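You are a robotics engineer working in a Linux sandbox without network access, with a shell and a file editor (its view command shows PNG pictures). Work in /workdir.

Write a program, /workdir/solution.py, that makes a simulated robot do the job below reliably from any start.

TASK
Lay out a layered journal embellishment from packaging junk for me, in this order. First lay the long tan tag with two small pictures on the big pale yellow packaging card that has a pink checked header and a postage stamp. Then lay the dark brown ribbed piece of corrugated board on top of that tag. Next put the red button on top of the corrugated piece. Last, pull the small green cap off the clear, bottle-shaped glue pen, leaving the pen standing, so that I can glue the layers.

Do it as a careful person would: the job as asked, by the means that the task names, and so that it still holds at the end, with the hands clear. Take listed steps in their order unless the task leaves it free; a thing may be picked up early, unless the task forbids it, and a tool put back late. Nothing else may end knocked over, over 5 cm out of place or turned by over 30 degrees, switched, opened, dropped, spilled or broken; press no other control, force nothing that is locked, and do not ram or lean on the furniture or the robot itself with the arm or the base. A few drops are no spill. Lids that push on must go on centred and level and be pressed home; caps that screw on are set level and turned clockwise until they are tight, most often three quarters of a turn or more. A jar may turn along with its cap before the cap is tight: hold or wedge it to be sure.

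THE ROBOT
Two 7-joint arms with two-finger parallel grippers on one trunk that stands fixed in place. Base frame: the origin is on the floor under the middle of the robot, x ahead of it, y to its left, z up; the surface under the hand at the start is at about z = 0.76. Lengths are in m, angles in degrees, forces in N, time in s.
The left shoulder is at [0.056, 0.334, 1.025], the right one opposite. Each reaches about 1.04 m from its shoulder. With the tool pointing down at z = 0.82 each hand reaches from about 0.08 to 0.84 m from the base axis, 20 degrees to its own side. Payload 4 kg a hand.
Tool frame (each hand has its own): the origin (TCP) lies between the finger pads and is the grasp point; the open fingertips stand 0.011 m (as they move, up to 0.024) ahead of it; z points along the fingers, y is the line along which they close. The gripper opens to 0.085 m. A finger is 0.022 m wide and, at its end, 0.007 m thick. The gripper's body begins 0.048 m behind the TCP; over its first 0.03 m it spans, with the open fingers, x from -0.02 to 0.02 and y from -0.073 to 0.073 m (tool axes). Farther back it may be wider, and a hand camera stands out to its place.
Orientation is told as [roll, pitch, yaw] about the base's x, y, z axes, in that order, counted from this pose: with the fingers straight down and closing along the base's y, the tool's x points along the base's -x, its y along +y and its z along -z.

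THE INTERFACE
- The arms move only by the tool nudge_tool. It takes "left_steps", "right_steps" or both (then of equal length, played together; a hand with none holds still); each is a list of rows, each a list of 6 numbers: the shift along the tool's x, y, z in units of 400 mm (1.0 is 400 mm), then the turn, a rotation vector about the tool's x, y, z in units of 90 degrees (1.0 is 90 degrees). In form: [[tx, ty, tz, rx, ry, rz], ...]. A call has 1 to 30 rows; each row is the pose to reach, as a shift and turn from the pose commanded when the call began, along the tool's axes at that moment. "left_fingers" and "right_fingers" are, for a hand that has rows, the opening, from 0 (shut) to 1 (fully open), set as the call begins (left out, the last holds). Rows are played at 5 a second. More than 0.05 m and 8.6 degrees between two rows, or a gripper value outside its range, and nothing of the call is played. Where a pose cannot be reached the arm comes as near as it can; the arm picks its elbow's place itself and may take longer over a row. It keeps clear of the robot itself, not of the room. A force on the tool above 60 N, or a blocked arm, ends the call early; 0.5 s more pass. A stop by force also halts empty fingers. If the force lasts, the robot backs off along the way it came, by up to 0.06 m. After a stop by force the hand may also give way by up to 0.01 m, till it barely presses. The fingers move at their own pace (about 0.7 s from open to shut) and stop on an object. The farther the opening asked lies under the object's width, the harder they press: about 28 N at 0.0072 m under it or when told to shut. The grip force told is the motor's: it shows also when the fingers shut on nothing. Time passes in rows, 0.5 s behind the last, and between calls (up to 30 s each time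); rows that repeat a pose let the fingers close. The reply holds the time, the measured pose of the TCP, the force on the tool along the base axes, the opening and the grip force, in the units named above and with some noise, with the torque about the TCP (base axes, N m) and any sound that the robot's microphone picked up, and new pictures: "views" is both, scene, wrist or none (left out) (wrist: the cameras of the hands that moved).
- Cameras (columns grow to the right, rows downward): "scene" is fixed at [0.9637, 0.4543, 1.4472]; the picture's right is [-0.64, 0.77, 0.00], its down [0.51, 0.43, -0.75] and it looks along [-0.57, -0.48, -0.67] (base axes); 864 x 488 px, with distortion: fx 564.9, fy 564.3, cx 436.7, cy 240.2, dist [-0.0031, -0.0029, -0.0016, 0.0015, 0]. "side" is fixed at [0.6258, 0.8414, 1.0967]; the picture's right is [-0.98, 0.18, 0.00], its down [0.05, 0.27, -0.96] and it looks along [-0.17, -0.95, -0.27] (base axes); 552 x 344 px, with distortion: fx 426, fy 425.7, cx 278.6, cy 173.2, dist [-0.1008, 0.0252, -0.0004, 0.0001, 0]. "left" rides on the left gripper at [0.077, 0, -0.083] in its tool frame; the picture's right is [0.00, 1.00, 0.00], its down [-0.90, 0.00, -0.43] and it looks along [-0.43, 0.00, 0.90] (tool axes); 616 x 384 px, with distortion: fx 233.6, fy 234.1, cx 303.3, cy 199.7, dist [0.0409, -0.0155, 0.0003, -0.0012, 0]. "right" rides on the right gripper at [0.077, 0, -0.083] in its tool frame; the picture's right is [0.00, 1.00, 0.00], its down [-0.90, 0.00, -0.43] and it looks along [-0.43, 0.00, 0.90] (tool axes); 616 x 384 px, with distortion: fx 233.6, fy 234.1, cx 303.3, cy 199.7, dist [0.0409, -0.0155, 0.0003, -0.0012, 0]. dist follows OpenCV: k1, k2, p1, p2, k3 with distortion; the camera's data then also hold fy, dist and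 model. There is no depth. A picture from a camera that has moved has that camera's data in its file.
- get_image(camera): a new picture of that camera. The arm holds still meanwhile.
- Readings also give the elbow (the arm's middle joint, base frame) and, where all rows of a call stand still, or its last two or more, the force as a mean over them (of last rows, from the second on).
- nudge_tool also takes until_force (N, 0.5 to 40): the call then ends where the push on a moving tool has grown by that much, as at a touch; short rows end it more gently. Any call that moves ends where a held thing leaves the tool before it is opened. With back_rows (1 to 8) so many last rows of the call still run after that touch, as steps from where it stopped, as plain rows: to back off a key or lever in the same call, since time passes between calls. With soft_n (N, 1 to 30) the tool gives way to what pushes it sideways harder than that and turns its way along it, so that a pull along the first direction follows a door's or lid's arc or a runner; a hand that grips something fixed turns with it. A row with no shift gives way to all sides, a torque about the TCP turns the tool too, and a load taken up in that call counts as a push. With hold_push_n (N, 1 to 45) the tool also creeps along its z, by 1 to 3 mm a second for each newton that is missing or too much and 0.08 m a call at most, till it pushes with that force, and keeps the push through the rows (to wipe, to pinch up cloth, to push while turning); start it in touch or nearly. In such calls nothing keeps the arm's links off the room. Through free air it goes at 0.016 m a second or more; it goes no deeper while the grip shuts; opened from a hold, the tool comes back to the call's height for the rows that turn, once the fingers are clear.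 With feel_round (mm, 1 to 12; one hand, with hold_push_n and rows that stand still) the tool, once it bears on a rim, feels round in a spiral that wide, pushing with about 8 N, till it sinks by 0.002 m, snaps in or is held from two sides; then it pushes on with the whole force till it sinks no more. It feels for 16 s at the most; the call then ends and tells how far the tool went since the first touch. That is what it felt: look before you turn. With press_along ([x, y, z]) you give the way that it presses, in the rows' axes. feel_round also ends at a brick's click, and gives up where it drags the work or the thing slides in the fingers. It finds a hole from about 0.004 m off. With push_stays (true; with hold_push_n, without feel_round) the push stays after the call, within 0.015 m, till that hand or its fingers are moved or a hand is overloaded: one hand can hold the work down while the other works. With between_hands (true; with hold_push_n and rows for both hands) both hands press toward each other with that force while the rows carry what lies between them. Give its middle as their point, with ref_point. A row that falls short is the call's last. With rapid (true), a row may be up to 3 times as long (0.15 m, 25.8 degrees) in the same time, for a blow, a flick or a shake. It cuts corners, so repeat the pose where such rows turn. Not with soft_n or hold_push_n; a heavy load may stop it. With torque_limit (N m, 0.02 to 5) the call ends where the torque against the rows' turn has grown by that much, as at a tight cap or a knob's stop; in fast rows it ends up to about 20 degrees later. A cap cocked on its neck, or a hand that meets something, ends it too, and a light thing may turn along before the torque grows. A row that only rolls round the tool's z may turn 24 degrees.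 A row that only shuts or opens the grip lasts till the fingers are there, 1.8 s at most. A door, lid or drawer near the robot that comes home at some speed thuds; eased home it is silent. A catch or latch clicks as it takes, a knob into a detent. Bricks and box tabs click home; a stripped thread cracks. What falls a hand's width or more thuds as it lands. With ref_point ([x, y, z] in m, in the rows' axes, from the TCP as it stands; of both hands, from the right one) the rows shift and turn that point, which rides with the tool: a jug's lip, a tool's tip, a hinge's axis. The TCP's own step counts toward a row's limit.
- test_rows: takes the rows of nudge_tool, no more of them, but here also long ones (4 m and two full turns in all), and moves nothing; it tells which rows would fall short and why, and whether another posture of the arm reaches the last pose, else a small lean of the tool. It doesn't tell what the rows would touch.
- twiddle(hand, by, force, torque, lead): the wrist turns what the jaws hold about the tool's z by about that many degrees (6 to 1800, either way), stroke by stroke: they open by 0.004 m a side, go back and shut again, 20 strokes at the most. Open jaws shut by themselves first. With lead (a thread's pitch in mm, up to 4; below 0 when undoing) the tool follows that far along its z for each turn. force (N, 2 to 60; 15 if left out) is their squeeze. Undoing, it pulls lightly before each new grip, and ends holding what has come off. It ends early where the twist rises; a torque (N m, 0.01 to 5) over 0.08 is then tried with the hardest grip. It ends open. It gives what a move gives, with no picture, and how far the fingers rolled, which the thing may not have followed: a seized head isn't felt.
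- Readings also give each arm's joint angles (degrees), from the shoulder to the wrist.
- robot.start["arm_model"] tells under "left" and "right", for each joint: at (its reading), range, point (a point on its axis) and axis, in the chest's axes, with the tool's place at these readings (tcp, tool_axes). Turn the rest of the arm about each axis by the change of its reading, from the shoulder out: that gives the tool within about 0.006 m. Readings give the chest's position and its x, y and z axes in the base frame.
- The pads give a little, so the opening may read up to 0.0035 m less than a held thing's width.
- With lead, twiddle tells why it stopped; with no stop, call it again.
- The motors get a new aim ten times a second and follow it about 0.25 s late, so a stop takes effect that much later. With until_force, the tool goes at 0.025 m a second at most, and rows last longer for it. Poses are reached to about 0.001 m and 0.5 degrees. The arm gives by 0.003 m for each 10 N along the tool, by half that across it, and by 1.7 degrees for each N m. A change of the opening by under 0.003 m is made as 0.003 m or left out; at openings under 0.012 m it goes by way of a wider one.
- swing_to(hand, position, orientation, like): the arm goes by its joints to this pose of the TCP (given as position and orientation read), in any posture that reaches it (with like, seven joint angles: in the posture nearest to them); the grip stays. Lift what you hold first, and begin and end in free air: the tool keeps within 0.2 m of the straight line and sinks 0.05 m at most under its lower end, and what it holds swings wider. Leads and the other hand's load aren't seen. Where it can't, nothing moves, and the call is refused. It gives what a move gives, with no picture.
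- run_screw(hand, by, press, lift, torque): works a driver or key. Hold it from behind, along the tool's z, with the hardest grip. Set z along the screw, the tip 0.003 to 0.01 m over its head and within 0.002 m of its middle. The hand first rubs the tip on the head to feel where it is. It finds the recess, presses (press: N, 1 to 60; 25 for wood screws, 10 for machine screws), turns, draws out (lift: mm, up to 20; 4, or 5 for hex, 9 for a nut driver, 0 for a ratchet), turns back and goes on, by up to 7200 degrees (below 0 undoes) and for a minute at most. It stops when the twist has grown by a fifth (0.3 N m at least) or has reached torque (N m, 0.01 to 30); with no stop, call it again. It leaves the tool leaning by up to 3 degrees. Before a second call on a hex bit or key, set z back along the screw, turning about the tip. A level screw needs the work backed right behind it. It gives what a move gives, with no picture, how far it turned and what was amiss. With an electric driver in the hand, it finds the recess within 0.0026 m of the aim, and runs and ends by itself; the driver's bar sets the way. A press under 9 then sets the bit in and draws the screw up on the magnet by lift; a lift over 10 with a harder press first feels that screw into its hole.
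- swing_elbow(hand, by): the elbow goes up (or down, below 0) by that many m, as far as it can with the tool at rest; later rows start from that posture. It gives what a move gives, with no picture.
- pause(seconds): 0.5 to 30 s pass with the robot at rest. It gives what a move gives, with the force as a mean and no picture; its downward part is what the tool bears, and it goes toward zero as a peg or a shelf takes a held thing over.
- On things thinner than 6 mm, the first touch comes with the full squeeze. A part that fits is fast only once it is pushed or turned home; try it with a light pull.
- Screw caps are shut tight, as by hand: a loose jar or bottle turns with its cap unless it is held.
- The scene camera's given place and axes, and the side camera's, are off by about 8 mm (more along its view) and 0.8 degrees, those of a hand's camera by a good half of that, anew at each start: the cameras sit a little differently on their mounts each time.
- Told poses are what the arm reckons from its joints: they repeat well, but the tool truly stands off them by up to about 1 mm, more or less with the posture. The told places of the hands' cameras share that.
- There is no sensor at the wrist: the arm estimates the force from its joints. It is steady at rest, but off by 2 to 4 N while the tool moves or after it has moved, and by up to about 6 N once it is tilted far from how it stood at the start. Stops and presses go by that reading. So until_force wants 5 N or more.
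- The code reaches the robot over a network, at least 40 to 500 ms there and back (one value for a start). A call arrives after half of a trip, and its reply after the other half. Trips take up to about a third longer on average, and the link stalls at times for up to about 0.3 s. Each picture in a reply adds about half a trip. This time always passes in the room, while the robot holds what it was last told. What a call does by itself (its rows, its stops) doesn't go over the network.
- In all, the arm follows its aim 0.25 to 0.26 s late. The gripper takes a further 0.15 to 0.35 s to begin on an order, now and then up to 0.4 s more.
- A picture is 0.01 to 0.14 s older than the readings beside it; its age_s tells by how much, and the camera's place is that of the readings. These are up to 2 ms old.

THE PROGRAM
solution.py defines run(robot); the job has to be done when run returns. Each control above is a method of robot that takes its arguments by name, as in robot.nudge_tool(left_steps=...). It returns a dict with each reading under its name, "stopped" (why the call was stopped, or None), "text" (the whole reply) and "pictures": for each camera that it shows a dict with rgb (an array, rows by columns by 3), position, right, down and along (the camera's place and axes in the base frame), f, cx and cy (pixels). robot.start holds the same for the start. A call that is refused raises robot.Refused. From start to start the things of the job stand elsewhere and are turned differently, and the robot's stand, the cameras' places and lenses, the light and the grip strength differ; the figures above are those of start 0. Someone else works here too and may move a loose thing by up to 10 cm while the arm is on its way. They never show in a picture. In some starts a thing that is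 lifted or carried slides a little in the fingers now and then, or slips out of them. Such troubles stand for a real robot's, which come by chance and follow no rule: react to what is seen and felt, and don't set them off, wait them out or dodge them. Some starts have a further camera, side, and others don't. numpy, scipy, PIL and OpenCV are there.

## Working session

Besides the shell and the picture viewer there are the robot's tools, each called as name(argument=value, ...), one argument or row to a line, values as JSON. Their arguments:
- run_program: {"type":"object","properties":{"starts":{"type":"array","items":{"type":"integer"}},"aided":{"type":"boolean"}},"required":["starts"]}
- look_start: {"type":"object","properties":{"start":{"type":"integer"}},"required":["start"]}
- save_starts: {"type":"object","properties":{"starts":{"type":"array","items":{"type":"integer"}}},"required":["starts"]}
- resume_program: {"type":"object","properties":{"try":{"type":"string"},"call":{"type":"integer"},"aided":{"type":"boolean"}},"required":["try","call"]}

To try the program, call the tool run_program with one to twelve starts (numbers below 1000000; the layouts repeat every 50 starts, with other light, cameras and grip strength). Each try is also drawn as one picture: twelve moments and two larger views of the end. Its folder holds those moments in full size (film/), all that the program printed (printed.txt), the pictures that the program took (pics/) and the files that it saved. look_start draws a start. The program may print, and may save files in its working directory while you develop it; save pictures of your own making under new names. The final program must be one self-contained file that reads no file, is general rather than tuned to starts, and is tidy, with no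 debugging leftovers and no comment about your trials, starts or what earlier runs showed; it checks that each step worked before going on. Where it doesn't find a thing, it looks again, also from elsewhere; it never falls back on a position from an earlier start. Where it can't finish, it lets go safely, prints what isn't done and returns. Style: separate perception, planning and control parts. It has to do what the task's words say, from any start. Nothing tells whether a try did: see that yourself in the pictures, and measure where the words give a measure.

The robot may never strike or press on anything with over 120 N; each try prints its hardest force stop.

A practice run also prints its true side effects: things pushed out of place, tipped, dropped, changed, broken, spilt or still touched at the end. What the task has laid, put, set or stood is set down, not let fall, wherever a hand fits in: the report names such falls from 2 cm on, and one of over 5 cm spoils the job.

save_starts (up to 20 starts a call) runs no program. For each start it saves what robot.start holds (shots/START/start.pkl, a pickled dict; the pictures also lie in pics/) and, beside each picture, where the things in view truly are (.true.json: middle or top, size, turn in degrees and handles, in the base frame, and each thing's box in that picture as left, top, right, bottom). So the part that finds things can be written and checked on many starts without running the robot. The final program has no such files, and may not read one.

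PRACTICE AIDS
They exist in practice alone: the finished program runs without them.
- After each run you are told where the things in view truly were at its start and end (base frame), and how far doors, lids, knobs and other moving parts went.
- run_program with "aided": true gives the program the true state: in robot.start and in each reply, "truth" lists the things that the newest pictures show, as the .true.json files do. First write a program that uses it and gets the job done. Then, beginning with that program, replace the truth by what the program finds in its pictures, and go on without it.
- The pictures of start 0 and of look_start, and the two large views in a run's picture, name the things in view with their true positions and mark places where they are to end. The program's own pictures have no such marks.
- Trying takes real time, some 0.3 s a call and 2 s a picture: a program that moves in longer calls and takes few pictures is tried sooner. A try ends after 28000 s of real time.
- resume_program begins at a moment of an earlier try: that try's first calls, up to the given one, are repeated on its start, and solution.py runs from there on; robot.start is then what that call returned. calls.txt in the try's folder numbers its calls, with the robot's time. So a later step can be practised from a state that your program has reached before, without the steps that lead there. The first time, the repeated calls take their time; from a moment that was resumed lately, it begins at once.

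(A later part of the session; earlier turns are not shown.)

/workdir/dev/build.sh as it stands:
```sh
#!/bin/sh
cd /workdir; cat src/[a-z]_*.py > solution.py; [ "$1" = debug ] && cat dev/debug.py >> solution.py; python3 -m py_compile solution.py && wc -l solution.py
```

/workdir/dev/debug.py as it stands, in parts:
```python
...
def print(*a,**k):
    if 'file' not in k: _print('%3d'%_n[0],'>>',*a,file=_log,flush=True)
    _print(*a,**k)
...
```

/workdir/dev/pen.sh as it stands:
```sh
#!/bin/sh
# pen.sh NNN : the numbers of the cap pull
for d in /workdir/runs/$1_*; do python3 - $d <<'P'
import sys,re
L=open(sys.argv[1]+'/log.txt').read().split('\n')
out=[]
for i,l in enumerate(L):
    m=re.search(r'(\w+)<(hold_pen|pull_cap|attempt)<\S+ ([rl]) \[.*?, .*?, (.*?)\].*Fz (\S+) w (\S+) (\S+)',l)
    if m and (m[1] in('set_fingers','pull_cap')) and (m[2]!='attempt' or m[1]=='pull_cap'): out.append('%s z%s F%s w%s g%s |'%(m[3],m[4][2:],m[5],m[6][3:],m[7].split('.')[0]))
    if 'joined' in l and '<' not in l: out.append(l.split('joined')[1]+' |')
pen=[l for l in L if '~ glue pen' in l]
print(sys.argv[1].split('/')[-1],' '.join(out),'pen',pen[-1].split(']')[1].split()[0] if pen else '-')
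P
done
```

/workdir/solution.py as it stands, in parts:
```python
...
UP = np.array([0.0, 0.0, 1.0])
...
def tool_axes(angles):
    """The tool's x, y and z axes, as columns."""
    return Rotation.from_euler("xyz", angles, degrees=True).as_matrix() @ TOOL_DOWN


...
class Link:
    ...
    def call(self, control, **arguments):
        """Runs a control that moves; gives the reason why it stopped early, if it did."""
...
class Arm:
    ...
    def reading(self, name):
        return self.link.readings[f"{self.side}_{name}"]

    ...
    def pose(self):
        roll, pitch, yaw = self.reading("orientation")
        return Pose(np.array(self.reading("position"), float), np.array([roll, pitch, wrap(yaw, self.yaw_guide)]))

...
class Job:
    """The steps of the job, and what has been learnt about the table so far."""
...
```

resume_program(
  try="051_start46",
  call=206,
  aided=true,
)

```text
start 46: the program ran to its end; ended at 427 s after 3 calls; force stops 0; side effects: glue pen is still touched; glue pen/cap is still touched; picture: runs/053_start46/film.png
truly, at the start (base frame, m): finished kraft tag middle [0.572, 0.072, 0.761], turned 100.0 degrees; cream hang card with a checked header middle [0.777, 0.145, 0.762], turned -85.0 degrees; piece of inked corrugated board middle [0.487, 0.051, 0.761], turned 4.0 degrees; red button middle [0.572, -0.206, 0.761], turned -169.0 degrees; glue pen middle [0.836, 0.032, 0.818], turned -116.0 degrees; blue button middle [0.565, 0.27, 0.761], turned -90.0 degrees; blue side tab of the game carton middle [0.767, 0.269, 0.772], turned to -0.0 degrees (shut -5.0, open 150.0); barcode flap of the game carton middle [0.739, 0.352, 0.772], turned to -0.0 degrees (shut -5.0, open 150.0); cap of the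 glue pen middle [0.835, 0.031, 0.871], turned -116.0 degrees; plain white card middle [0.803, 0.157, 0.76], turned -97.0 degrees; strip of white gauze middle [0.695, -0.28, 0.761], its own corners [[0.673, -0.21, 0.761], [0.681, -0.355, 0.76], [0.717, -0.353, 0.76], [0.707, -0.207, 0.762]], 96% lying open
truly, at the end (base frame, m): finished kraft tag middle [0.757, 0.155, 0.762], turned -173.0 degrees; cream hang card with a checked header middle [0.777, 0.145, 0.762], turned -85.0 degrees; piece of inked corrugated board middle [0.758, 0.147, 0.764], turned 109.0 degrees; red button middle [0.759, 0.152, 0.767], turned 171.0 degrees; glue pen middle [0.836, 0.032, 0.821], turned -116.0 degrees; cap of the glue pen middle [0.828, 0.033, 0.894], turned -118.0 degrees; aged tan card middle [0.839, 0.035, 0.761], turned -134.0 degrees; strip of tape backing middle [0.862, 0.023, 0.762], its own corners [[0.853, 0.034, 0.763], [0.863, 0.008, 0.762], [0.871, 0.01, 0.762], [0.859, 0.038, 0.763]], 100% lying open; stapler arm middle [0.78, -0.028, 0.774], turned to -0.0 degrees (shut 0.0, open 7.0); thin torn strip middle [0.892, 0.051, 0.76], its own corners [[0.879, 0.07, 0.76], [0.896, 0.027, 0.76], [0.899, 0.027, 0.76], [0.897, 0.053, 0.76]], 100% lying open; brown kraft card middle [0.81, -0.039, 0.76], turned -56.0 degrees; staple magazine middle [0.777, -0.05, 0.774], turned to -0.0 degrees (shut 0.0, open 4.0); scrap of clear film middle [0.917, 0.035, 0.761], its own corners [[0.901, 0.053, 0.761], [0.91, 0.013, 0.761], [0.939, 0.02, 0.761], [0.92, 0.056, 0.761]], 100% lying open; angular white scrap middle [0.913, -0.002, 0.76], turned -71.0 degrees; rose-gold stapler middle [0.779, -0.061, 0.774], turned 13.0 degrees; small postmarked scrap middle [0.921, -0.032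, 0.761], turned -76.0 degrees
truly, parts that move: blue side tab of the game carton turns from -5 (shut) to 150 (open) degrees: -0 at the start, -0 to -0 on the way, -0 at the end; barcode flap of the game carton turns from -5 (shut) to 150 (open) degrees: -0 at the start, -0 to -0 on the way, -0 at the end; stapler arm turns from 0 (shut) to 7 (open) degrees: -0 at the start, -0 to -0 on the way, -0 at the end; staple magazine turns from 0 (shut) to 4 (open) degrees: -0 at the start, -0 to -0 on the way, -0 at the end
pulled right [0.8328, 0.0264, 0.847] [-0.1, 70.0, -116.0] F [-0.4, -2.5, -2.7] w 0.0265 g 34.7
pulled left [0.8279, 0.0379, 0.9106] [-0.1, 44.8, 125.0] F [-2.9, 0.8, 2.1] w 0.0124 g 34.4
   stopped: None heard: pop ['heard: pop'] 426.1
['arm_model', 'chest axes', 'chest position', 'heard', "left joints allow a turn about the tool's z of", 'left_elbow', 'left_grip_width', 'left_gripper_force', 'left_joint angles', 'left_orientation', 'left_position', 'left_torque', 'left_wrist_force', 'pictures', 'right_elbow', 'right_grip_width', 'right_gripper_force', 'right_joint angles', 'right_orientation', 'right_position', 'right_torque', 'right_wrist_force', 'stopped', 'text', 'time_s', 'truth']
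joined False
tested right [0.8325, 0.0266, 0.8464] [-0.2, 70.0, -116.1] F [-0.3, -2.5, -2.7] w 0.0265 g 34.6
tested left [0.8231, 0.0404, 0.9097] [-0.1, 44.8, 125.0] F [-2.3, 0.7, 1.8] w 0.0124 g 34.6
   stopped: None heard: None [] 427.0
    right {'name': 'glue pen', 'centre': [0.836, 0.032, 0.821], 'size': [0.036, 0.029, 0.114], 'yaw': -116.0, 'tilt': 3, 'foot_top_z': [0.763, 0.879]}
    right {'name': 'cap of the glue pen', 'centre': [0.828, 0.033, 0.894], 'size': [0.014, 0.014, 0.019], 'yaw': -118.0, 'tilt': 3, 'foot_top_z': [0.885, 0.904]}
    left {'name': 'glue pen', 'centre': [0.836, 0.032, 0.821], 'size': [0.036, 0.029, 0.114], 'yaw': -116.0, 'tilt': 3, 'foot_top_z': [0.763, 0.879]}
    left {'name': 'cap of the glue pen', 'centre': [0.828, 0.033, 0.894], 'size': [0.014, 0.014, 0.019], 'yaw': -118.0, 'tilt': 3, 'foot_top_z': [0.885, 0.904]}
```

```bash
cd /workdir; cat src/[a-z]_*.py > solution.py; cat >> solution.py <<'E'


def run(robot):
    s = robot.start
    print({k: s[k] for k in ("time_s", "right_position", "left_position", "right_grip_width", "left_grip_width", "heard", "stopped") if k in s})
E
python3 -m py_compile solution.py; cat dev/debug.py; grep -l -i "pop" runs/*/log.txt | wc -l; ls runs/*/log.txt | wc -l; for r in 043 044 045 047; do sh dev/pen.sh $r; done 2>/dev/null | cut -c1-330
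```

```text
# ---- development tail ----
import pickle as _pk, inspect as _ins
_NAMES={'tag':'finished kraft tag','card':'cream hang card with a checked header','corrugated piece':'piece of inked corrugated board','red button':'red button','cap':'cap of the glue pen','pen':'glue pen'}
_T={}; _log=open('log.txt','w'); _views=[]; _n=[0]; _finds=[]
def _p(*a): print('%3d'%_n[0],*a,file=_log,flush=True)
def _true(shape):
    t=_T.get(_NAMES[shape.name])
    if t is None: return None
    c=np.array(t['centre']); a=t['yaw']
    if shape is TAG: return Place(Place(c,a).carry(np.array([-0.002,-0.0017])),a+0.5)
    if shape is PIECE: return Place(Place(c,a+78).carry(np.array([-0.0003,-0.0068])),a+78)
    if shape is CARD: return Place(Place(c,a+90).carry(np.array([-0.0095,0.001])),a+90)
    return Place(c,0)
def _note(r):
    _n[0]+=1
    for t in r.get('truth') or []:
        o=_T.get(t['name']); _T[t['name']]=t
        if o and 'yaw' in t and (np.linalg.norm(np.array(o['centre'])-t['centre'])>0.0025 or abs(o['tilt']-t['tilt'])>3): _p('      ~',t['name'][:14],t['centre'],t['yaw'],t['tilt'],t['foot_top_z'])
        elif o: _T[t['name']]=dict(o) if 0 else t
_call=Link.call
def _c(self,control,**k):
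    who=[f.function for f in _ins.stack(0)[1:6] if f.function not in('play',)]
    try: return _call(self,control,**k)
    finally:
        r=self.readings; h=k.get('hand') or ('left' if 'left_steps' in k else 'right')
        _n[0]+=1; _p('t%.0f'%r['time_s'],'<'.join(who[:3]),h[0],r[h+'_position'],[round(x) for x in r[h+'_orientation']],'Fz',r[h+'_wrist_force'][2],'w',r[h+'_grip_width'],r[h+'_gripper_force'],'q',[round(x) for x in r[h+'_joint angles']],(r['stopped'] or '')[:90]); _n[0]-=1; _note(r)
Link.call=_c
def _look(self):
    r=self.link.robot.get_image(camera=self.side); _note(r)
    v=View(r['pictures'][self.side],self.pose,self.opening,self.mount); v.n=_n[0]
    _views.append(dict(n=_n[0],side=self.side,pic={k:x for k,x in v.picture.items() if k!='rgb'},hand=tuple(v.hand),opening=v.opening,mount=self.mount.copy(),T=dict(_T))); _pk.dump(_views,open('views.pkl','wb'))
    return v
Arm.look=_look
_ff=find_flat
def find_flat(views,shape,edge,centre=None,reach=0.27,least=0.85):
    p=_ff(views,shape,edge,centre,reach,least); t=_true(shape)
    s='none' if p is None else '%s %.0f'%(np.round(p.centre,3).tolist(),p.angle)
    if p and t: s+=' err %s %.1f'%(np.round(t.local(at_height(p.centre,t.centre[2]))*1000,1).tolist(),0 if shape is BUTTON else wrap(p.angle-t.angle,0,180))
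    _p('   find',shape.name,reach,s)
    return p
_fc=find_cap
def find_cap(views):
    p=_fc(views); t=_T.get(_NAMES['cap']); _p('   find cap',p if p is None else np.round(p,4).tolist(),'err',t and p is not None and np.round((p-t['centre'])*1000,1).tolist()); return p
_fm=fit_mount
def fit_mount(v,c):
    m,n=_fm(v,c); _p('   mount',np.round(m[:3]*1000,1),np.round(m[3:],2),n); return m,n
_fe=find_table_edge
def find_table_edge(v):
    e=_fe(v); _p('   edge',e); return e
_pp=plan_push
def plan_push(*a):
    s=_pp(*a); _p('   plan',s and (s.side,s.opening,np.round(s.course[[0,-1]],3).tolist())); return s
_lk=likeness
def likeness(*a):
    x=_lk(*a); _p('   likeness',x); return x
_print=print
def print(*a,**k):
    if 'file' not in k: _print('%3d'%_n[0],'>>',*a,file=_log,flush=True)
    _print(*a,**k)
_run=run
def run(robot):
    _note(robot.start); _n[0]=0; _run(robot)
_fs=find_tag_slide
def find_tag_slide(*a):
    x=_fs(*a); _p('   slide',x if x is None else np.round(x*1000,1)); return x
_hj=Job.hands_are_joined
def _j(self):
    b=self.right.pose.position; x=_hj(self); _p('   joined %.1f'%(1000*np.linalg.norm(self.right.pose.position-b))); return x
Job.hands_are_joined=_j
0
116
043_start7  3.7 |  4.6 |  0.1 | pen -123.0
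044_start7  3.5 |  3.5 |  0.1 | pen -119.0
045_start22 r z8431 F0.5 w262 g34 | l z8864 F1.8 w119 g35 | r z8446 F-2.2 w262 g34 | l z9093 F2.9 w119 g34 |  0.0 | r z843 F1.6 w262 g35 | pen -116.0
045_start53 r z8431 F0.1 w264 g38 | l z8864 F1.3 w125 g38 | r z8444 F-3.6 w264 g37 | l z9101 F-1.5 w125 g37 |  0.0 | r z8432 F0.3 w264 g38 | pen -116.0
045_start56 r z8433 F-0.7 w264 g30 | l z8858 F1.8 w124 g30 | r z8451 F-4.1 w264 g31 | l z9098 F1.5 w124 g30 |  0.1 | r z8438 F1.4 w264 g30 | pen -116.0
045_start59 r z8432 F0.8 w264 g22 | l z8864 F-0.2 w124 g21 | r z8443 F-3.2 w264 g21 | l z9106 F-1.9 w124 g22 |  0.0 | r z8433 F2.8 w264 g22 | pen -116.0
045_start60 r z8432 F0.3 w264 g38 | l z8864 F0.0 w123 g39 | r z8444 F-2.5 w264 g38 | l z91 F-2.7 w123 g39 |  0.1 | r z8432 F2.0 w264 g38 | pen -116.0
045_start62 r z8429 F-2.3 w265 g32 | l z8862 F0.0 w124 g32 | r z8438 F-6.4 w265 g33 | l z9091 F-1.6 w124 g32 |  0.1 | r z8429 F-0.4 w265 g33 | pen -116.0
045_start63 r z8432 F2.8 w264 g35 | l z886 F0.2 w124 g35 | r z844 F0.3 w264 g35 | l z9097 F-1.5 w124 g36 |  0.0 | r z8435 F1.0 w264 g36 | pen -116.0
045_start64 r z8435 F1.8 w264 g20 | l z8858 F0.4 w124 g21 | r z8444 F0.0 w264 g20 | l z9088 F-0.6 w124 g20 |  0.3 | r z8435 F2.0 w264 g21 | pen -
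045_start65 r z8427 F2.8 w264 g22 | l z8868 F0.8 w125 g21 | r z8441 F-0.5 w264 g21 | l z9103 F-0.1 w119 g22 |  0.0 | r z8428 F3.9 w264 g21 | pen -116.0
045_start66 r z8428 F3.4 w264 g29 | l z8867 F3.3 w124 g30 | r z8444 F-1.4 w264 g29 | l z9096 F1.9 w124 g29 |  0.2 | r z8432 F3.6 w264 g30 | pen -116.0
045_start67 r z8428 F1.7 w264 g19 | l z8867 F-1.7 w124 g19 | r z8429 F-1.8 w264 g20 | l z9105 F-2.6 w124 g19 |  0.0 | r z8428 F1.7 w264 g19 | pen -116.0
045_start68 r z843 F2.8 w264 g34 | l z8867 F1.7 w124 g33 | r z8445 F-1.3 w264 g32 | l z9109 F0.0 w124 g33 |  0.0 | r z8432 F3.8 w264 g34 | pen -116.0
047_start100 r z8429 F1.3 w264 g25 | l z8863 F2.4 w124 g25 | r z8438 F-2.1 w264 g26 | l z9097 F1.2 w124 g26 |  0.0 | r z8427 F1.2 w264 g25 | pen -116.0
047_start101 r z8431 F1.2 w264 g35 | l z8857 F0.9 w125 g35 | r z8446 F-2.5 w264 g34 | l z9097 F-0.4 w125 g34 |  0.0 | r z84 F2.1 w267 g34 | pen -117.0
047_start102 r z8427 F2.4 w265 g37 | l z8865 F2.2 w124 g36 | r z8442 F-0.7 w265 g36 | l z9102 F-0.2 w124 g36 |  0.1 | r z8428 F3.1 w265 g37 | pen -116.0
047_start104 r z843 F-0.5 w265 g19 | l z887 F1.7 w124 g20 | r z8446 F-4.0 w265 g19 | l z9098 F-0.3 w124 g20 |  0.1 | r z8432 F-0.6 w265 g19 | pen -117.0
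047_start70 r z8431 F3.4 w265 g38 | l z8863 F-0.9 w125 g37 | r z8444 F0.0 w265 g37 | l z9095 F-3.3 w125 g37 |  0.1 | r z8428 F4.5 w265 g37 | pen -116.0
047_start71 r z8423 F-5.7 w265 g38 | l z8863 F-1.6 w124 g38 | r z8437 F-8.7 w265 g39 | l z9101 F-4.3 w124 g38 |  0.0 | r z8423 F-4.2 w265 g39 | pen -116.0
047_start73 r z8429 F-0.4 w264 g23 | l z886 F1.3 w124 g23 | r z8443 F-3.9 w264 g23 | l z9092 F-1.6 w124 g23 |  0.1 | r z843 F1.1 w264 g24 | pen -116.0
047_start74 r z8431 F-0.1 w268 g33 | l z8862 F2.5 w123 g33 | r z8444 F-3.2 w268 g33 | l z9096 F1.1 w123 g33 |  0.1 | r z8428 F2.1 w268 g34 | pen -116.0
047_start75 r z843 F0.6 w264 g37 | l z8863 F0.7 w123 g38 | r z844 F-3.3 w264 g38 | l z9105 F-3.0 w123 g37 |  0.0 | r z843 F2.1 w264 g38 | pen -116.0
047_start76 r z843 F1.6 w262 g42 | l z8867 F6.4 w123 g43 | r z8439 F-2.1 w262 g42 | l z9101 F3.0 w123 g43 |  0.0 | r z8431 F3.3 w262 g42 | pen -116.0
047_start78 r z8428 F-0.1 w265 g20 | l z8859 F0.5 w12 g20 | r z8441 F-4.7 w265 g20 | l z9095 F1.1 w12 g21 |  0.1 | r z8427 F1.1 w265 g20 | pen -116.0
047_start79 r z8426 F2.6 w265 g35 | l z8862 F0.3 w125 g35 | r z8446 F-0.8 w265 g35 | l z9098 F0.4 w125 g34 |  0.1 | r z8427 F2.3 w265 g35 | pen -116.0
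```

resume_program(
  try="051_start46",
  call=207,
)

```text
start 46: the program ran to its end; ended at 427 s after 0 calls; force stops 0; side effects: glue pen is still touched; glue pen/cap is still touched; picture: runs/054_start46/film.png
truly, at the start (base frame, m): finished kraft tag middle [0.572, 0.072, 0.761], turned 100.0 degrees; cream hang card with a checked header middle [0.777, 0.145, 0.762], turned -85.0 degrees; piece of inked corrugated board middle [0.487, 0.051, 0.761], turned 4.0 degrees; red button middle [0.572, -0.206, 0.761], turned -169.0 degrees; glue pen middle [0.836, 0.032, 0.818], turned -116.0 degrees; blue button middle [0.565, 0.27, 0.761], turned -90.0 degrees; blue side tab of the game carton middle [0.767, 0.269, 0.772], turned to -0.0 degrees (shut -5.0, open 150.0); barcode flap of the game carton middle [0.739, 0.352, 0.772], turned to -0.0 degrees (shut -5.0, open 150.0); cap of the glue pen middle [0.835, 0.031, 0.871], turned -116.0 degrees; plain white card middle [0.803, 0.157, 0.76], turned -97.0 degrees; strip of white gauze middle [0.695, -0.28, 0.761], its own corners [[0.673, -0.21, 0.761], [0.681, -0.355, 0.76], [0.717, -0.353, 0.76], [0.707, -0.207, 0.762]], 96% lying open
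truly, at the end (base frame, m): finished kraft tag middle [0.757, 0.155, 0.762], turned -173.0 degrees; cream hang card with a checked header middle [0.777, 0.145, 0.762], turned -85.0 degrees; piece of inked corrugated board middle [0.758, 0.147, 0.764], turned 109.0 degrees; red button middle [0.759, 0.152, 0.767], turned 171.0 degrees; glue pen middle [0.836, 0.032, 0.821], turned -116.0 degrees; cap of the glue pen middle [0.828, 0.033, 0.894], turned -118.0 degrees; aged tan card middle [0.839, 0.035, 0.761], turned -134.0 degrees; strip of tape backing middle [0.862, 0.023, 0.762], its own corners [[0.853, 0.034, 0.763], [0.863, 0.008, 0.762], [0.871, 0.01, 0.762], [0.859, 0.038, 0.763]], 100% lying open; stapler arm middle [0.78, -0.028, 0.774], turned to -0.0 degrees (shut 0.0, open 7.0); thin torn strip middle [0.892, 0.051, 0.76], its own corners [[0.879, 0.07, 0.76], [0.896, 0.027, 0.76], [0.899, 0.027, 0.76], [0.897, 0.053, 0.76]], 100% lying open; brown kraft card middle [0.81, -0.039, 0.76], turned -56.0 degrees; staple magazine middle [0.777, -0.05, 0.774], turned to -0.0 degrees (shut 0.0, open 4.0); scrap of clear film middle [0.917, 0.035, 0.761], its own corners [[0.901, 0.053, 0.761], [0.91, 0.013, 0.761], [0.939, 0.02, 0.761], [0.92, 0.056, 0.761]], 100% lying open; angular white scrap middle [0.913, -0.002, 0.76], turned -71.0 degrees; rose-gold stapler middle [0.779, -0.061, 0.774], turned 13.0 degrees; small postmarked scrap middle [0.921, -0.032, 0.761], turned -76.0 degrees
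truly, parts that move: blue side tab of the game carton turns from -5 (shut) to 150 (open) degrees: -0 at the start, -0 to -0 on the way, -0 at the end; barcode flap of the game carton turns from -5 (shut) to 150 (open) degrees: -0 at the start, -0 to -0 on the way, -0 at the end; stapler arm turns from 0 (shut) to 7 (open) degrees: -0 at the start, -0 to -0 on the way, -0 at the end; staple magazine turns from 0 (shut) to 4 (open) degrees: -0 at the start, -0 to -0 on the way, -0 at the end
{'time_s': 427.0, 'right_position': [0.8326, 0.0265, 0.8463], 'left_position': [0.8231, 0.0404, 0.9097], 'right_grip_width': 0.0265, 'left_grip_width': 0.0124, 'stopped': None}
```

```bash
cd /workdir; sh dev/build.sh; grep -h "   joined" runs/*/log.txt | awk '{print $NF}' | sort -n | uniq -c | tr '\n' ';'; echo; grep -B3 -A3 -E "   joined ([1-9]|0\.[4-9])" runs/*/log.txt | cut -c1-200; cat runs/043_start7/printed.txt; tail -30 runs/043_start7/solution.py | head -40
```

```text
1557 solution.py
     14 0.0;     15 0.1;      1 0.2;      1 0.3;      2 3.5;      1 3.7;      1 4.6;
runs/043_start7/log.txt- 48 t397 _pl<hands_are_joined<_j l [0.8256, 0.0419, 0.911] [0, 45, 125] Fz 1.1 w 0.0122 22.6 q [9, 58, -2, 54, -45, 43, 73] 
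runs/043_start7/log.txt- 48       ~ glue pen [0.832, 0.034, 0.843] -118.0 2 [0.785, 0.9]
runs/043_start7/log.txt- 48       ~ cap of the glu [0.831, 0.034, 0.896] -119.0 2 [0.886, 0.905]
runs/043_start7/log.txt: 48    joined 3.7
runs/043_start7/log.txt- 49 t400 _pl<pull_cap<attempt l [0.8294, 0.0374, 0.8975] [0, 46, 125] Fz 13.1 w 0.0122 22.7 q [8, 60, -3, 54, -45, 41, 74] 
runs/043_start7/log.txt- 49       ~ glue pen [0.833, 0.032, 0.83] -119.0 4 [0.771, 0.888]
runs/043_start7/log.txt- 49       ~ cap of the glu [0.835, 0.029, 0.882] -120.0 4 [0.872, 0.892]
--
runs/043_start7/log.txt- 84 t464 _pl<hands_are_joined<_j l [0.8204, 0.0444, 0.8922] [0, 45, 125] Fz -1.5 w 0.0122 22.7 q [8, 59, -3, 57, -46, 40, 75] 
runs/043_start7/log.txt- 84       ~ glue pen [0.828, 0.036, 0.824] -124.0 2 [0.766, 0.881]
runs/043_start7/log.txt- 84       ~ cap of the glu [0.826, 0.037, 0.877] -124.0 2 [0.867, 0.886]
runs/043_start7/log.txt: 84    joined 4.6
runs/043_start7/log.txt- 85 t466 _pl<pull_cap<attempt l [0.8229, 0.0416, 0.8892] [0, 45, 125] Fz 2.7 w 0.0122 22.6 q [8, 59, -4, 56, -46, 40, 76] 
runs/043_start7/log.txt- 85       ~ glue pen [0.83, 0.033, 0.821] -125.0 2 [0.763, 0.879]
runs/043_start7/log.txt- 85       ~ cap of the glu [0.828, 0.034, 0.874] -124.0 3 [0.864, 0.883]
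--
runs/044_start7/log.txt- 48 t399 _pl<hands_are_joined<_j l [0.8255, 0.0416, 0.9113] [0, 46, 125] Fz 1.1 w 0.0122 22.6 q [8, 58, -3, 54, -44, 42, 73] 
runs/044_start7/log.txt- 48       ~ glue pen [0.833, 0.034, 0.843] -118.0 3 [0.785, 0.901]
runs/044_start7/log.txt- 48       ~ cap of the glu [0.83, 0.034, 0.896] -119.0 2 [0.886, 0.905]
runs/044_start7/log.txt: 48    joined 3.5
runs/044_start7/log.txt- 49 t400 _pl<set_fingers<pull_cap l [0.8238, 0.0422, 0.9115] [0, 45, 125] Fz 1.9 w 0.0324 0.0 q [8, 58, -3, 54, -44, 42, 72] 
runs/044_start7/log.txt- 49       ~ glue pen [0.835, 0.032, 0.843] -118.0 3 [0.785, 0.901]
runs/044_start7/log.txt- 49       ~ cap of the glu [0.833, 0.031, 0.896] -119.0 3 [0.886, 0.906]
--
runs/044_start7/log.txt- 83 t464 _pl<hands_are_joined<_j l [0.8287, 0.0411, 0.8921] [0, 45, 125] Fz -3.0 w 0.0122 22.7 q [8, 60, -3, 54, -45, 41, 74] 
runs/044_start7/log.txt- 83       ~ glue pen [0.835, 0.035, 0.824] -119.0 2 [0.766, 0.881]
runs/044_start7/log.txt- 83       ~ cap of the glu [0.833, 0.034, 0.877] -119.0 2 [0.867, 0.886]
runs/044_start7/log.txt: 83    joined 3.5
runs/044_start7/log.txt- 84 t466 _pl<set_fingers<pull_cap l [0.8287, 0.0414, 0.8922] [0, 46, 125] Fz 0.4 w 0.0324 0.1 q [8, 60, -4, 54, -45, 40, 75] 
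runs/044_start7/log.txt- 84       ~ glue pen [0.838, 0.032, 0.821] -119.0 2 [0.764, 0.879]
runs/044_start7/log.txt- 84       ~ cap of the glu [0.836, 0.031, 0.874] -120.0 2 [0.865, 0.884]
Trouble: the cap stayed on the pen.
Trouble: the cap stayed on the pen.
_print=print
def print(*a,**k):
    if 'file' not in k: _print('%3d'%_n[0],'>>',*a,file=_log,flush=True)
    _print(*a,**k)
_run=run
def run(robot):
    _note(robot.start); _n[0]=0; _run(robot)
_fs=find_tag_slide
def find_tag_slide(*a):
    x=_fs(*a); _p('   slide',x if x is None else np.round(x*1000,1)); return x
_hj=Job.hands_are_joined
def _j(self):
    b=self.right.pose.position; x=_hj(self); _p('   joined %.1f'%(1000*np.linalg.norm(self.right.pose.position-b))); return x
Job.hands_are_joined=_j
_play=Arm.play; _k=[0]
def _pl(self,poses,opening=None,**o):
    if self.side=='left' and len(poses)==20 and _ins.stack(0)[1].function=='pull_cap':
        _k[0]+=1
        if _k[0]==1:
            job.right.set_fingers(0.036); r=_play(self,poses,opening,**o); job.right.set_fingers(0.012); return r
        if _k[0]==2: return _play(self,poses[:7],opening,**o)
        if _k[0]==3:
            job.right.set_fingers(0.036); _play(self,poses[:5]); job.right.set_fingers(0.012); return _play(self,poses[5:])
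    return _play(self,poses,opening,**o)
Arm.play=_pl
def run(robot):
    global job
    _note(robot.start); _n[0]=0
    job=Job(robot); job.left.yaw_guide=120; job.right.yaw_guide=-120
    job.survey(); job.attempt(job.pull_cap); job.attempt(job.put_cap_down); job.attempt(job.finish)
```

```bash
cd /workdir; cat src/[a-z]_*.py > solution.py; cat >> solution.py <<'E'


def run(robot):
    job = Job(robot)
    holder, puller = job.right, job.left
    puller.asked_opening, holder.asked_opening = 0.0, 0.012
    puller.yaw_guide, holder.yaw_guide = puller.reading("orientation")[2], holder.reading("orientation")[2]
    axes = tool_axes(puller.pose.angles)
    for k in range(1, 12):
        rows = [np.r_[axes.T @ (0.0013 * j * UP) / 0.4, 0, 0, 0].tolist() for j in (1, 2)]
        job.link.call("nudge_tool", left_steps=rows)
        print("%.1f" % (2.6 * k), "rz", holder.reading("position")[2], "F", holder.reading("wrist_force")[2], holder.opening,
              "lz", puller.reading("position")[2], "F", puller.reading("wrist_force")[2], puller.opening, job.link.readings.get("heard"))
E
python3 -m py_compile solution.py
```

```text
(no output)
```

resume_program(
  try="051_start46",
  call=205,
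)

```text
start 46: the program ran to its end; ended at 432 s after 11 calls; force stops 0; side effects: glue pen is still touched; glue pen/cap is still touched; picture: runs/055_start46/film.png
truly, at the start (base frame, m): finished kraft tag middle [0.572, 0.072, 0.761], turned 100.0 degrees; cream hang card with a checked header middle [0.777, 0.145, 0.762], turned -85.0 degrees; piece of inked corrugated board middle [0.487, 0.051, 0.761], turned 4.0 degrees; red button middle [0.572, -0.206, 0.761], turned -169.0 degrees; glue pen middle [0.836, 0.032, 0.818], turned -116.0 degrees; blue button middle [0.565, 0.27, 0.761], turned -90.0 degrees; blue side tab of the game carton middle [0.767, 0.269, 0.772], turned to -0.0 degrees (shut -5.0, open 150.0); barcode flap of the game carton middle [0.739, 0.352, 0.772], turned to -0.0 degrees (shut -5.0, open 150.0); cap of the glue pen middle [0.835, 0.031, 0.871], turned -116.0 degrees; plain white card middle [0.803, 0.157, 0.76], turned -97.0 degrees; strip of white gauze middle [0.695, -0.28, 0.761], its own corners [[0.673, -0.21, 0.761], [0.681, -0.355, 0.76], [0.717, -0.353, 0.76], [0.707, -0.207, 0.762]], 96% lying open
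truly, at the end (base frame, m): finished kraft tag middle [0.757, 0.155, 0.762], turned -173.0 degrees; cream hang card with a checked header middle [0.777, 0.145, 0.762], turned -85.0 degrees; piece of inked corrugated board middle [0.758, 0.147, 0.764], turned 109.0 degrees; red button middle [0.759, 0.152, 0.767], turned 171.0 degrees; glue pen middle [0.836, 0.032, 0.821], turned -116.0 degrees; cap of the glue pen middle [0.834, 0.03, 0.899], turned -118.0 degrees; aged tan card middle [0.839, 0.035, 0.761], turned -134.0 degrees; strip of tape backing middle [0.862, 0.023, 0.762], its own corners [[0.853, 0.034, 0.763], [0.863, 0.008, 0.762], [0.871, 0.01, 0.762], [0.859, 0.038, 0.763]], 100% lying open; stapler arm middle [0.78, -0.028, 0.774], turned to -0.0 degrees (shut 0.0, open 7.0); thin torn strip middle [0.892, 0.051, 0.76], its own corners [[0.879, 0.07, 0.76], [0.896, 0.027, 0.76], [0.899, 0.027, 0.76], [0.897, 0.053, 0.76]], 100% lying open; brown kraft card middle [0.81, -0.039, 0.76], turned -56.0 degrees; staple magazine middle [0.777, -0.05, 0.774], turned to -0.0 degrees (shut 0.0, open 4.0); scrap of clear film middle [0.917, 0.035, 0.761], its own corners [[0.901, 0.053, 0.761], [0.91, 0.013, 0.761], [0.939, 0.02, 0.761], [0.92, 0.056, 0.761]], 100% lying open; angular white scrap middle [0.913, -0.002, 0.76], turned -71.0 degrees; rose-gold stapler middle [0.779, -0.061, 0.774], turned 13.0 degrees; small postmarked scrap middle [0.921, -0.032, 0.761], turned -76.0 degrees
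truly, parts that move: blue side tab of the game carton turns from -5 (shut) to 150 (open) degrees: -0 at the start, -0 to -0 on the way, -0 at the end; barcode flap of the game carton turns from -5 (shut) to 150 (open) degrees: -0 at the start, -0 to -0 on the way, -0 at the end; stapler arm turns from 0 (shut) to 7 (open) degrees: -0 at the start, -0 to -0 on the way, -0 at the end; staple magazine turns from 0 (shut) to 4 (open) degrees: -0 at the start, -0 to -0 on the way, -0 at the end
2.6 rz 0.8463 F -3.9 0.0265 lz 0.889 F 2.5 0.0124 None
5.2 rz 0.8476 F -1.2 0.0265 lz 0.8903 F -0.1 0.0124 None
7.8 rz 0.8493 F 1.7 0.0265 lz 0.892 F -2.9 0.0124 None
10.4 rz 0.8507 F 3.7 0.0265 lz 0.8937 F -4.6 0.0124 None
13.0 rz 0.8465 F -1.1 0.0265 lz 0.8986 F 1.1 0.0124 pop
15.6 rz 0.8463 F -0.7 0.0265 lz 0.9017 F 0.6 0.0124 None
18.2 rz 0.8465 F -1.0 0.0265 lz 0.9038 F 0.6 0.0124 None
20.8 rz 0.8465 F -0.9 0.0265 lz 0.9068 F 0.7 0.0124 None
23.4 rz 0.8465 F -0.9 0.0265 lz 0.9094 F 1.7 0.0124 None
26.0 rz 0.8465 F -0.8 0.0265 lz 0.9115 F 2.2 0.0124 None
28.6 rz 0.8465 F -0.7 0.0265 lz 0.9145 F 1.8 0.0124 None
```

```bash
cd /workdir; sh dev/build.sh; grep -n -B2 -A8 "^PINCHES\|^Pinch" solution.py | head -70; grep -n -A32 "^def pinch_pose" solution.py; grep -n -A8 "^def feeling_depth\|^def tip_length" solution.py; grep -n -B1 -A6 "^PIECE = " solution.py; echo; for f in runs/04[0-7]_*/printed.txt runs/03[5-9]_*/printed.txt; do grep -H "Trouble" $f; done | sed 's/printed.txt:Trouble//' | cut -c1-170
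```

```text
1557 solution.py
812-# The opening to come down with, the thing's width between the fingers, the opening asked to hold it,
813-# how much narrower it gets per length along its x axis, and how far off its middle it may be taken.
814:Pinch = namedtuple("Pinch", "opening width squeeze taper offset")
815:PINCHES = {PIECE.name: Pinch(0.052, 0.037, 0.033, 0.32, 0.015), BUTTON.name: Pinch(0.034, 0.016, 0.009, 0, 0.0045),
816-           CAP.name: Pinch(0.029, 0.013, 0.004, 0, 0)}
817-
818-
819-def pinch_pose(side, shape, place, edge, gap_at, layers, tried):
820-    """The pinch with most room for the fingers: across a long thing, from any side round the button.
821-
822-    The fingers must get as low as the thing's underside and no lower. So they keep clear of each of the layers, given
823-    as (shape, place), unless it bears the thing where they grip and at least one of them comes down on it.
819:def pinch_pose(side, shape, place, edge, gap_at, layers, tried):
820-    """The pinch with most room for the fingers: across a long thing, from any side round the button.
821-
822-    The fingers must get as low as the thing's underside and no lower. So they keep clear of each of the layers, given
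823-    as (shape, place), unless it bears the thing where they grip and at least one of them comes down on it.
824-    The pinch that is preferred changes with the number of those tried before.
825-    """
826-    pinch, easiest = PINCHES[shape.name], easiest_yaw(side, place.centre)
827-    yaws = easiest + np.arange(-90, 91, 10) if shape is BUTTON else wrap(place.angle, easiest, 180)
828-    yaws, offsets = (grid.ravel() for grid in np.meshgrid(yaws, np.linspace(-pinch.offset, pinch.offset, 7)))
829-    middles = place.centre[:2] + offsets[:, None] * level(yaws)
830-    landing, gripping = (np.array([middles + x * FINGER_WIDTH / 2 * level(yaws) + y * span / 2 * level(yaws + 90)
831-                                   for x in (-1, 0, 1) for y in (-1, 1)])
832-                         for span in (pinch.opening + FINGER_THICKNESS, pinch.width))
833-    rooms = [gap_at(landing).min(axis=0), 0.016 + landing[..., 0].min(axis=0) - edge]
834-    for layer in layers:
835-        lands, grips = beyond(*layer, landing).min(axis=0), beyond(*layer, gripping)
836-        bears = grips.max(axis=0) if shape is PIECE else beyond(*layer, place.centre)
837-        rooms.append(0.015 + 2 * np.maximum(np.minimum(lands, grips.min(axis=0)), -np.maximum(lands, bears)))
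838-    whim = np.sin(2.4 * tried)
839-    costs = 1e-4 * np.abs(yaws - easiest - 90 * whim) + 0.6 * np.abs(offsets - 0.01 * whim * (shape is PIECE))
840-    best = np.argmax(np.minimum(np.min(rooms, axis=0), 0.022) - costs)
841-    return tips_pose(side, at_height(middles[best], place.centre[2]), yaws[best], pinch.opening)
842-
843-
844-def feeling_depth(point):
845-    """How far under a point the fingers may feel for the ground. A press on the card rocks the papers under the pen."""
846-    return 0.0 if point[2] > TABLE else 0.005
847-
848-
849-def free_spot(edge, gap_at, near, room, sides):
850-    """The bare place on the table nearest to `near` that has this much room and that these hands reach."""
851-    spots = np.stack(np.meshgrid(edge + np.arange(0.07, 0.25, 0.01), np.arange(-0.3, 0.4, 0.01)), -1).reshape(-1, 2)
67:def tip_length(opening):
68-    """How far the fingertips stand ahead of the TCP."""
69-    return float(np.interp(opening, [0.0, 0.0205, 0.0355, 0.0505, 0.0655, 0.0752, 0.0853],
70-                           [0.0241, 0.0240, 0.0229, 0.0209, 0.0175, 0.0146, 0.0108]))
71-
72-
73-# ======================================================================================================================
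74-# Perception: cameras
75-# ======================================================================================================================
--
844:def feeling_depth(point):
845-    """How far under a point the fingers may feel for the ground. A press on the card rocks the papers under the pen."""
846-    return 0.0 if point[2] > TABLE else 0.005
847-
848-
849-def free_spot(edge, gap_at, near, room, sides):
850-    """The bare place on the table nearest to `near` that has this much room and that these hands reach."""
851-    spots = np.stack(np.meshgrid(edge + np.arange(0.07, 0.25, 0.01), np.arange(-0.3, 0.4, 0.01)), -1).reshape(-1, 2)
852-    fit = np.logical_and.reduce([gap_at(spots) > room] + [reaches_upright(side, spots) for side in sides])
290-             0.002, is_yellow, 0.4, 0.45, range(-90, 90, 4))
291:PIECE = Shape("corrugated piece", np.array([(-0.041, -0.0237), (0.0495, -0.009), (0.052, 0.0088), (-0.034, 0.0228)]),
292-              [], 0.0025, is_brown, 0.6, 0.6, range(0, 360, 8))
293-BUTTON = Shape("red button", disc(0.008), [], 0.0025, is_red, 0.7, 0.75, [0])
294-CAP = Shape("cap", disc(0.0055), [], 0.0065, is_green, 0.7, 0.5, [0])  # once it is on the table, standing or lying
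295-LOWER_LAYERS = {CARD.name: [], TAG.name: [CARD], PIECE.name: [CARD, TAG], BUTTON.name: [CARD, TAG, PIECE],
296-                CAP.name: [CARD, TAG, PIECE]}
297-CAP_HALF_LENGTH, CAP_HEIGHT = 0.0095, 0.111  # the height is that of its middle while it is on the pen

runs/042_start19/: the left hand fell short: stopped in row 9 (left hand): the held thing left the tool; the commanded pose is now the measured one.
runs/042_start61/: the left hand fell short: stopped in row 8 (left hand): the held thing left the tool; the commanded pose is now the measured one.
runs/043_start7/: the cap stayed on the pen.
runs/043_start7/: the cap stayed on the pen.
runs/044_start7/: the cap stayed on the pen.
runs/044_start7/: the cap stayed on the pen.
runs/045_start53/: the left hand fell short: stopped in row 4 (left hand): the held thing left the tool; the commanded pose is now the measured one.
runs/045_start59/: the corrugated piece is no longer where it was.
runs/045_start66/: the left hand fell short: stopped in row 3 (left hand): the held thing left the tool; the commanded pose is now the measured one.
runs/046_start22/: the tag is no longer where it was.
runs/046_start22/: the tag is no longer where it was.
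runs/046_start22/: the tag is no longer where it was.
runs/046_start22/: the tag is no longer where it was.
runs/046_start22/: the tag is no longer where it was.
runs/046_start22/: the tag is no longer where it was.
runs/046_start22/: the tag is no longer where it was.
runs/046_start22/printed.txt:    raise Trouble(f"the {shape.name} is no longer where it was")
runs/046_start22/printed.txt:<run_path>.Trouble: the tag is no longer where it was
runs/046_start56/: the left hand fell short: stopped in row 4 (left hand): the held thing left the tool; the commanded pose is now the measured one.
runs/046_start56/: the left hand fell short: stopped in row 2 (left hand): the held thing left the tool; the commanded pose is now the measured one.
runs/046_start60/: the corrugated piece is no longer where it was.
runs/047_start101/: the left hand fell short: stopped in row 6 (left hand): the held thing left the tool; the commanded pose is now the measured one.
runs/047_start104/: the right hand fell short: stopped in row 7 (right hand): the held thing left the tool; the commanded pose is now the measured one.
runs/047_start104/: the left hand fell short: stopped in row 6 (left hand): the held thing left the tool; the commanded pose is now the measured one.
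runs/047_start70/: the red button slipped out.
runs/047_start71/: the left hand fell short: stopped in row 10 (left hand): the held thing left the tool; the commanded pose is now the measured one.
runs/047_start71/: the corrugated piece is no longer where it was.
runs/047_start71/: the left hand fell short: stopped in row 7 (left hand): the held thing left the tool; the commanded pose is now the measured one.
runs/047_start73/: the tag is no longer where it was.
runs/047_start79/: the corrugated piece is no longer where it was.
runs/037_start50/: the tag is no longer where it was.
runs/037_start50/: the right hand fell short: stopped in row 10 (right hand): the held thing left the tool; the commanded pose is now the measured one.
runs/037_start52/: the corrugated piece is no longer where it was.
runs/037_start53/: the corrugated piece is no longer where it was.
runs/037_start53/: the left hand fell short: stopped in row 4 (left hand): the held thing left the tool; the commanded pose is now the measured one.
runs/037_start53/: the right hand fell short: stopped in row 5 (right hand): the held thing left the tool; the commanded pose is now the measured one.
runs/037_start58/: the corrugated piece is no longer where it was.
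runs/037_start65/: the cap stayed on the pen.
runs/037_start69/: the left hand fell short: stopped in row 13 (left hand): the held thing left the tool; the commanded pose is now the measured one.
runs/037_start69/: the left hand fell short: stopped in row 4 (left hand): the held thing left the tool; the commanded pose is now the measured one.
runs/037_start69/: the cap stayed on the pen.
runs/037_start72/: the tag is no longer where it was.
runs/037_start77/: the left hand fell short: stopped in row 6 (left hand): the held thing left the tool; the commanded pose is now the measured one.
runs/038_start22/: the tag is no longer where it was.
runs/038_start22/: the fingers did not get hold of the corrugated piece.
runs/038_start53/: the right hand fell short: stopped in row 17 (right hand): the held thing left the tool; the commanded pose is now the measured one.
runs/038_start53/: the left hand fell short: stopped in row 7 (left hand): the held thing left the tool; the commanded pose is now the measured one.
runs/038_start53/: the right hand fell short: stopped in row 10 (right hand): the held thing left the tool; the commanded pose is now the measured one.
runs/038_start69/: the left hand fell short: stopped in row 7 (left hand): the held thing left the tool; the commanded pose is now the measured one.
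runs/038_start7/: the right hand fell short: stopped in row 4 (right hand): the held thing left the tool; the commanded pose is now the measured one.
```

```bash
cd /workdir; for s in 40 41 42 44; do echo "== $s"; ls runs/051_start$s/pics/*.png | xargs -n1 basename | sed 's/.png//' | tr '\n' ' '; echo; done
```

```text
== 40
000_left 000_right 000_scene 000_side 005_right 007_right 010_right 012_right 018_left 020_left 023_left 025_left 028_left 030_left 033_left 036_left 041_right 043_right 046_right 055_right 058_right 066_right 069_right 077_right 080_right 088_right 090_right 098_right 111_left 115_left 126_left 127_left 132_right 137_left 139_left 150_right 155_left 157_left 172_left 174_left 179_right 181_right 183_right 197_right 202_left 204_left 219_left 221_left 224_left 226_left 232_right 233_left 236_right 237_left 239_right 240_left 248_right 257_right 262_left 264_left 266_left 267_left 268_left 269_left 
== 41
000_left 000_right 000_scene 000_side 005_right 008_right 010_right 013_right 019_left 022_left 024_left 027_left 030_left 032_left 035_left 038_left 043_right 045_right 048_right 057_right 060_right 068_right 070_right 079_right 092_left 095_left 107_left 108_left 110_left 112_left 115_left 129_left 131_left 133_left 145_left 147_left 149_left 164_left 166_left 169_left 171_left 173_left 188_left 190_left 194_left 196_left 201_right 202_left 206_right 207_left 209_right 210_left 217_right 227_right 232_left 234_left 236_left 237_left 238_left 239_left 
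== 42
000_left 000_right 000_scene 000_side 005_right 007_right 010_right 012_right 018_left 020_left 023_left 025_left 028_left 030_left 033_left 036_left 041_right 043_right 046_right 054_right 057_right 066_right 080_left 082_left 094_left 095_left 098_left 100_left 102_left 118_left 120_left 122_left 124_left 126_left 142_left 144_left 146_left 149_left 155_right 156_left 159_right 160_left 162_right 163_left 171_right 181_right 185_left 187_left 190_left 191_left 192_left 193_left 
== 44
000_left 000_right 000_scene 000_side 005_right 007_right 010_right 012_right 018_left 020_left 023_left 026_left 029_left 031_left 034_left 037_left 042_right 044_right 047_right 055_right 069_left 072_left 084_left 085_left 090_right 095_left 097_left 116_left 118_left 120_left 123_left 125_left 140_left 143_left 145_left 147_left 153_right 154_left 157_right 158_left 160_right 161_left 169_right 179_right 184_left 186_left 188_left 189_left 190_left 191_left 
```

```bash
cd /workdir; python3 - <<'E'
import cv2,numpy as np,json
L=[('40',['137_left','139_left','150_right','155_left','157_left','172_left']),('41',['115_left','129_left','133_left','145_left','149_left','164_left'])]
ims=[]
for s,names in L:
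  for n in names:
    im=cv2.imread('runs/051_start%s/pics/%s.png'%(s,n))[20:320,70:550]
    im=cv2.resize(im,(410,256),interpolation=cv2.INTER_AREA)
    cv2.putText(im,s+' '+n,(4,18),0,0.6,(0,0,255),2); ims.append(im)
cv2.imwrite('/tmp/o.png',np.vstack([np.hstack(ims[i:i+3]) for i in range(0,12,3)]))
E
sed -n 112,140p runs/051_start40/calls.txt | tr '\n' ';'; echo; sed -n 92,130p runs/051_start41/calls.txt | tr '\n' ';'
```

```text
112 260.9 s nudge_tool;113 260.9 s get_image;114 264.2 s nudge_tool;115 264.3 s get_image;116 266.4 s nudge_tool;117 268.0 s nudge_tool;118 270.1 s nudge_tool;119 270.8 s nudge_tool;120 272.4 s nudge_tool;121 274.7 s nudge_tool;122 276.4 s nudge_tool;123 282.2 s swing_to;124 285.3 s nudge_tool;125 285.4 s get_image;126 287.1 s nudge_tool;127 292.1 s swing_to;128 296.3 s nudge_tool;129 296.4 s get_image;130 299.6 s nudge_tool;131 299.7 s get_image;132 301.4 s nudge_tool;133 302.9 s nudge_tool;134 305.1 s nudge_tool;135 306.0 s nudge_tool;136 307.6 s nudge_tool;137 308.9 s nudge_tool;138 311.0 s nudge_tool;139 312.9 s nudge_tool;140 313.9 s nudge_tool;
92 238.9 s nudge_tool;93 240.7 s nudge_tool;94 243.2 s nudge_tool;95 244.2 s nudge_tool;96 246.5 s nudge_tool;97 248.1 s nudge_tool;98 251.3 s nudge_tool;99 253.9 s nudge_tool;100 255.9 s nudge_tool;101 262.1 s swing_to;102 266.3 s nudge_tool;103 266.6 s get_image;104 269.4 s nudge_tool;105 269.7 s get_image;106 272.9 s nudge_tool;107 273.2 s get_image;108 275.6 s nudge_tool;109 277.4 s nudge_tool;110 279.8 s nudge_tool;111 280.8 s nudge_tool;112 283.1 s nudge_tool;113 285.7 s nudge_tool;114 287.7 s nudge_tool;115 294.0 s swing_to;116 297.8 s nudge_tool;117 298.1 s get_image;118 300.7 s nudge_tool;119 301.0 s get_image;120 304.1 s nudge_tool;121 304.4 s get_image;122 306.7 s nudge_tool;123 308.6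 s nudge_tool;124 310.9 s nudge_tool;125 311.9 s nudge_tool;126 313.5 s nudge_tool;127 315.1 s nudge_tool;128 316.1 s nudge_tool;129 318.4 s nudge_tool;130 319.5 s nudge_tool;
```

View /tmp/o.png

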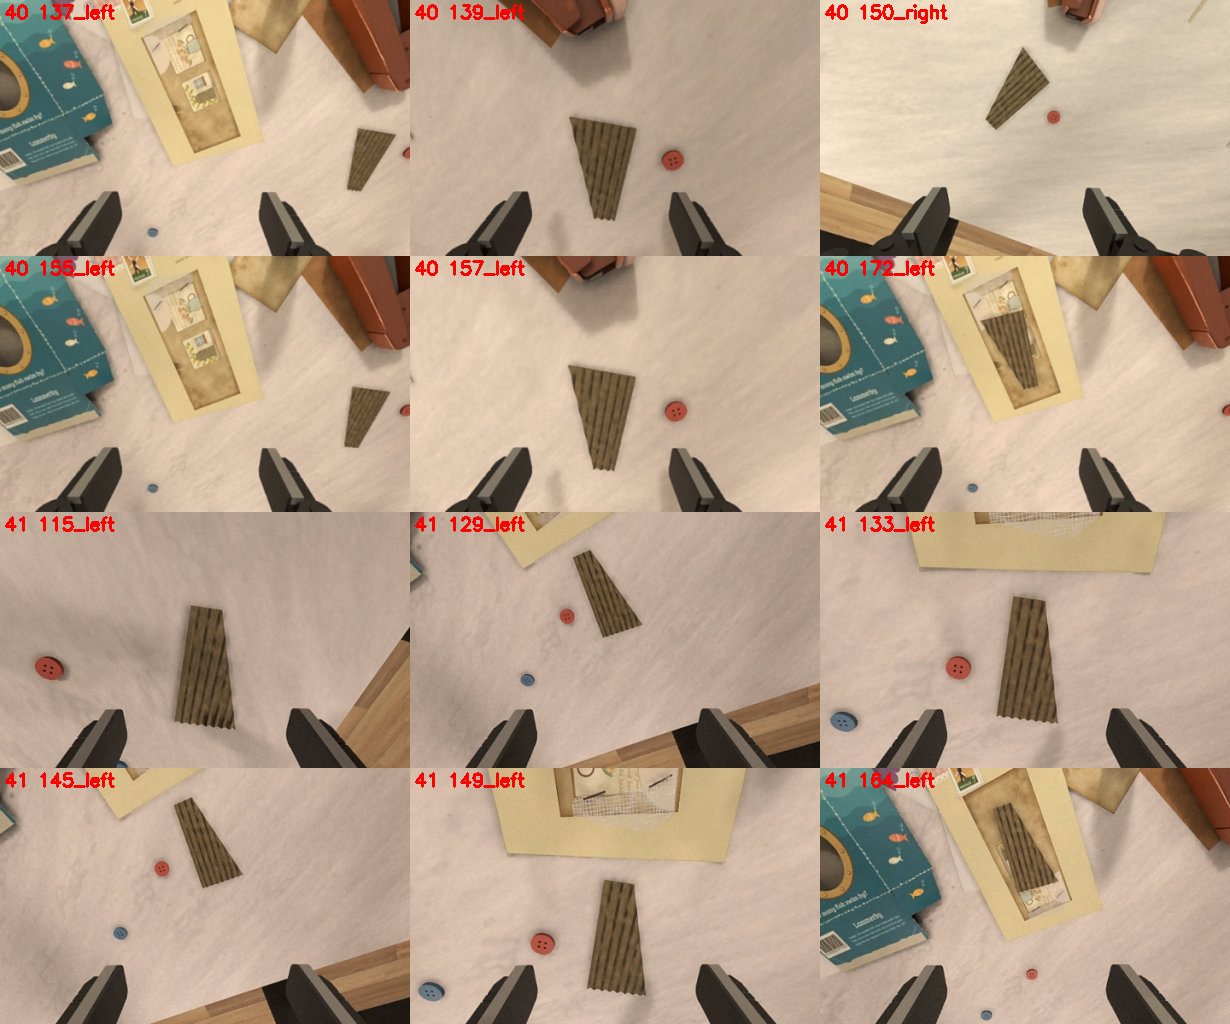

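```bash
cd /workdir; cat src/[a-z]_*.py > solution.py; cat >> solution.py <<'E'


def run(robot):
    s = robot.start
    print({k: s[k] for k in ("time_s", "left_position", "left_orientation", "left_grip_width", "left_gripper_force", "left_wrist_force", "heard", "stopped") if k in s})
    r = robot.get_image(camera="left")
    for t in r.get("truth", []):
        if "corrug" in t["name"] or "red b" in t["name"]: print(t)
E
python3 -m py_compile solution.py
```

```text
(no output)
```

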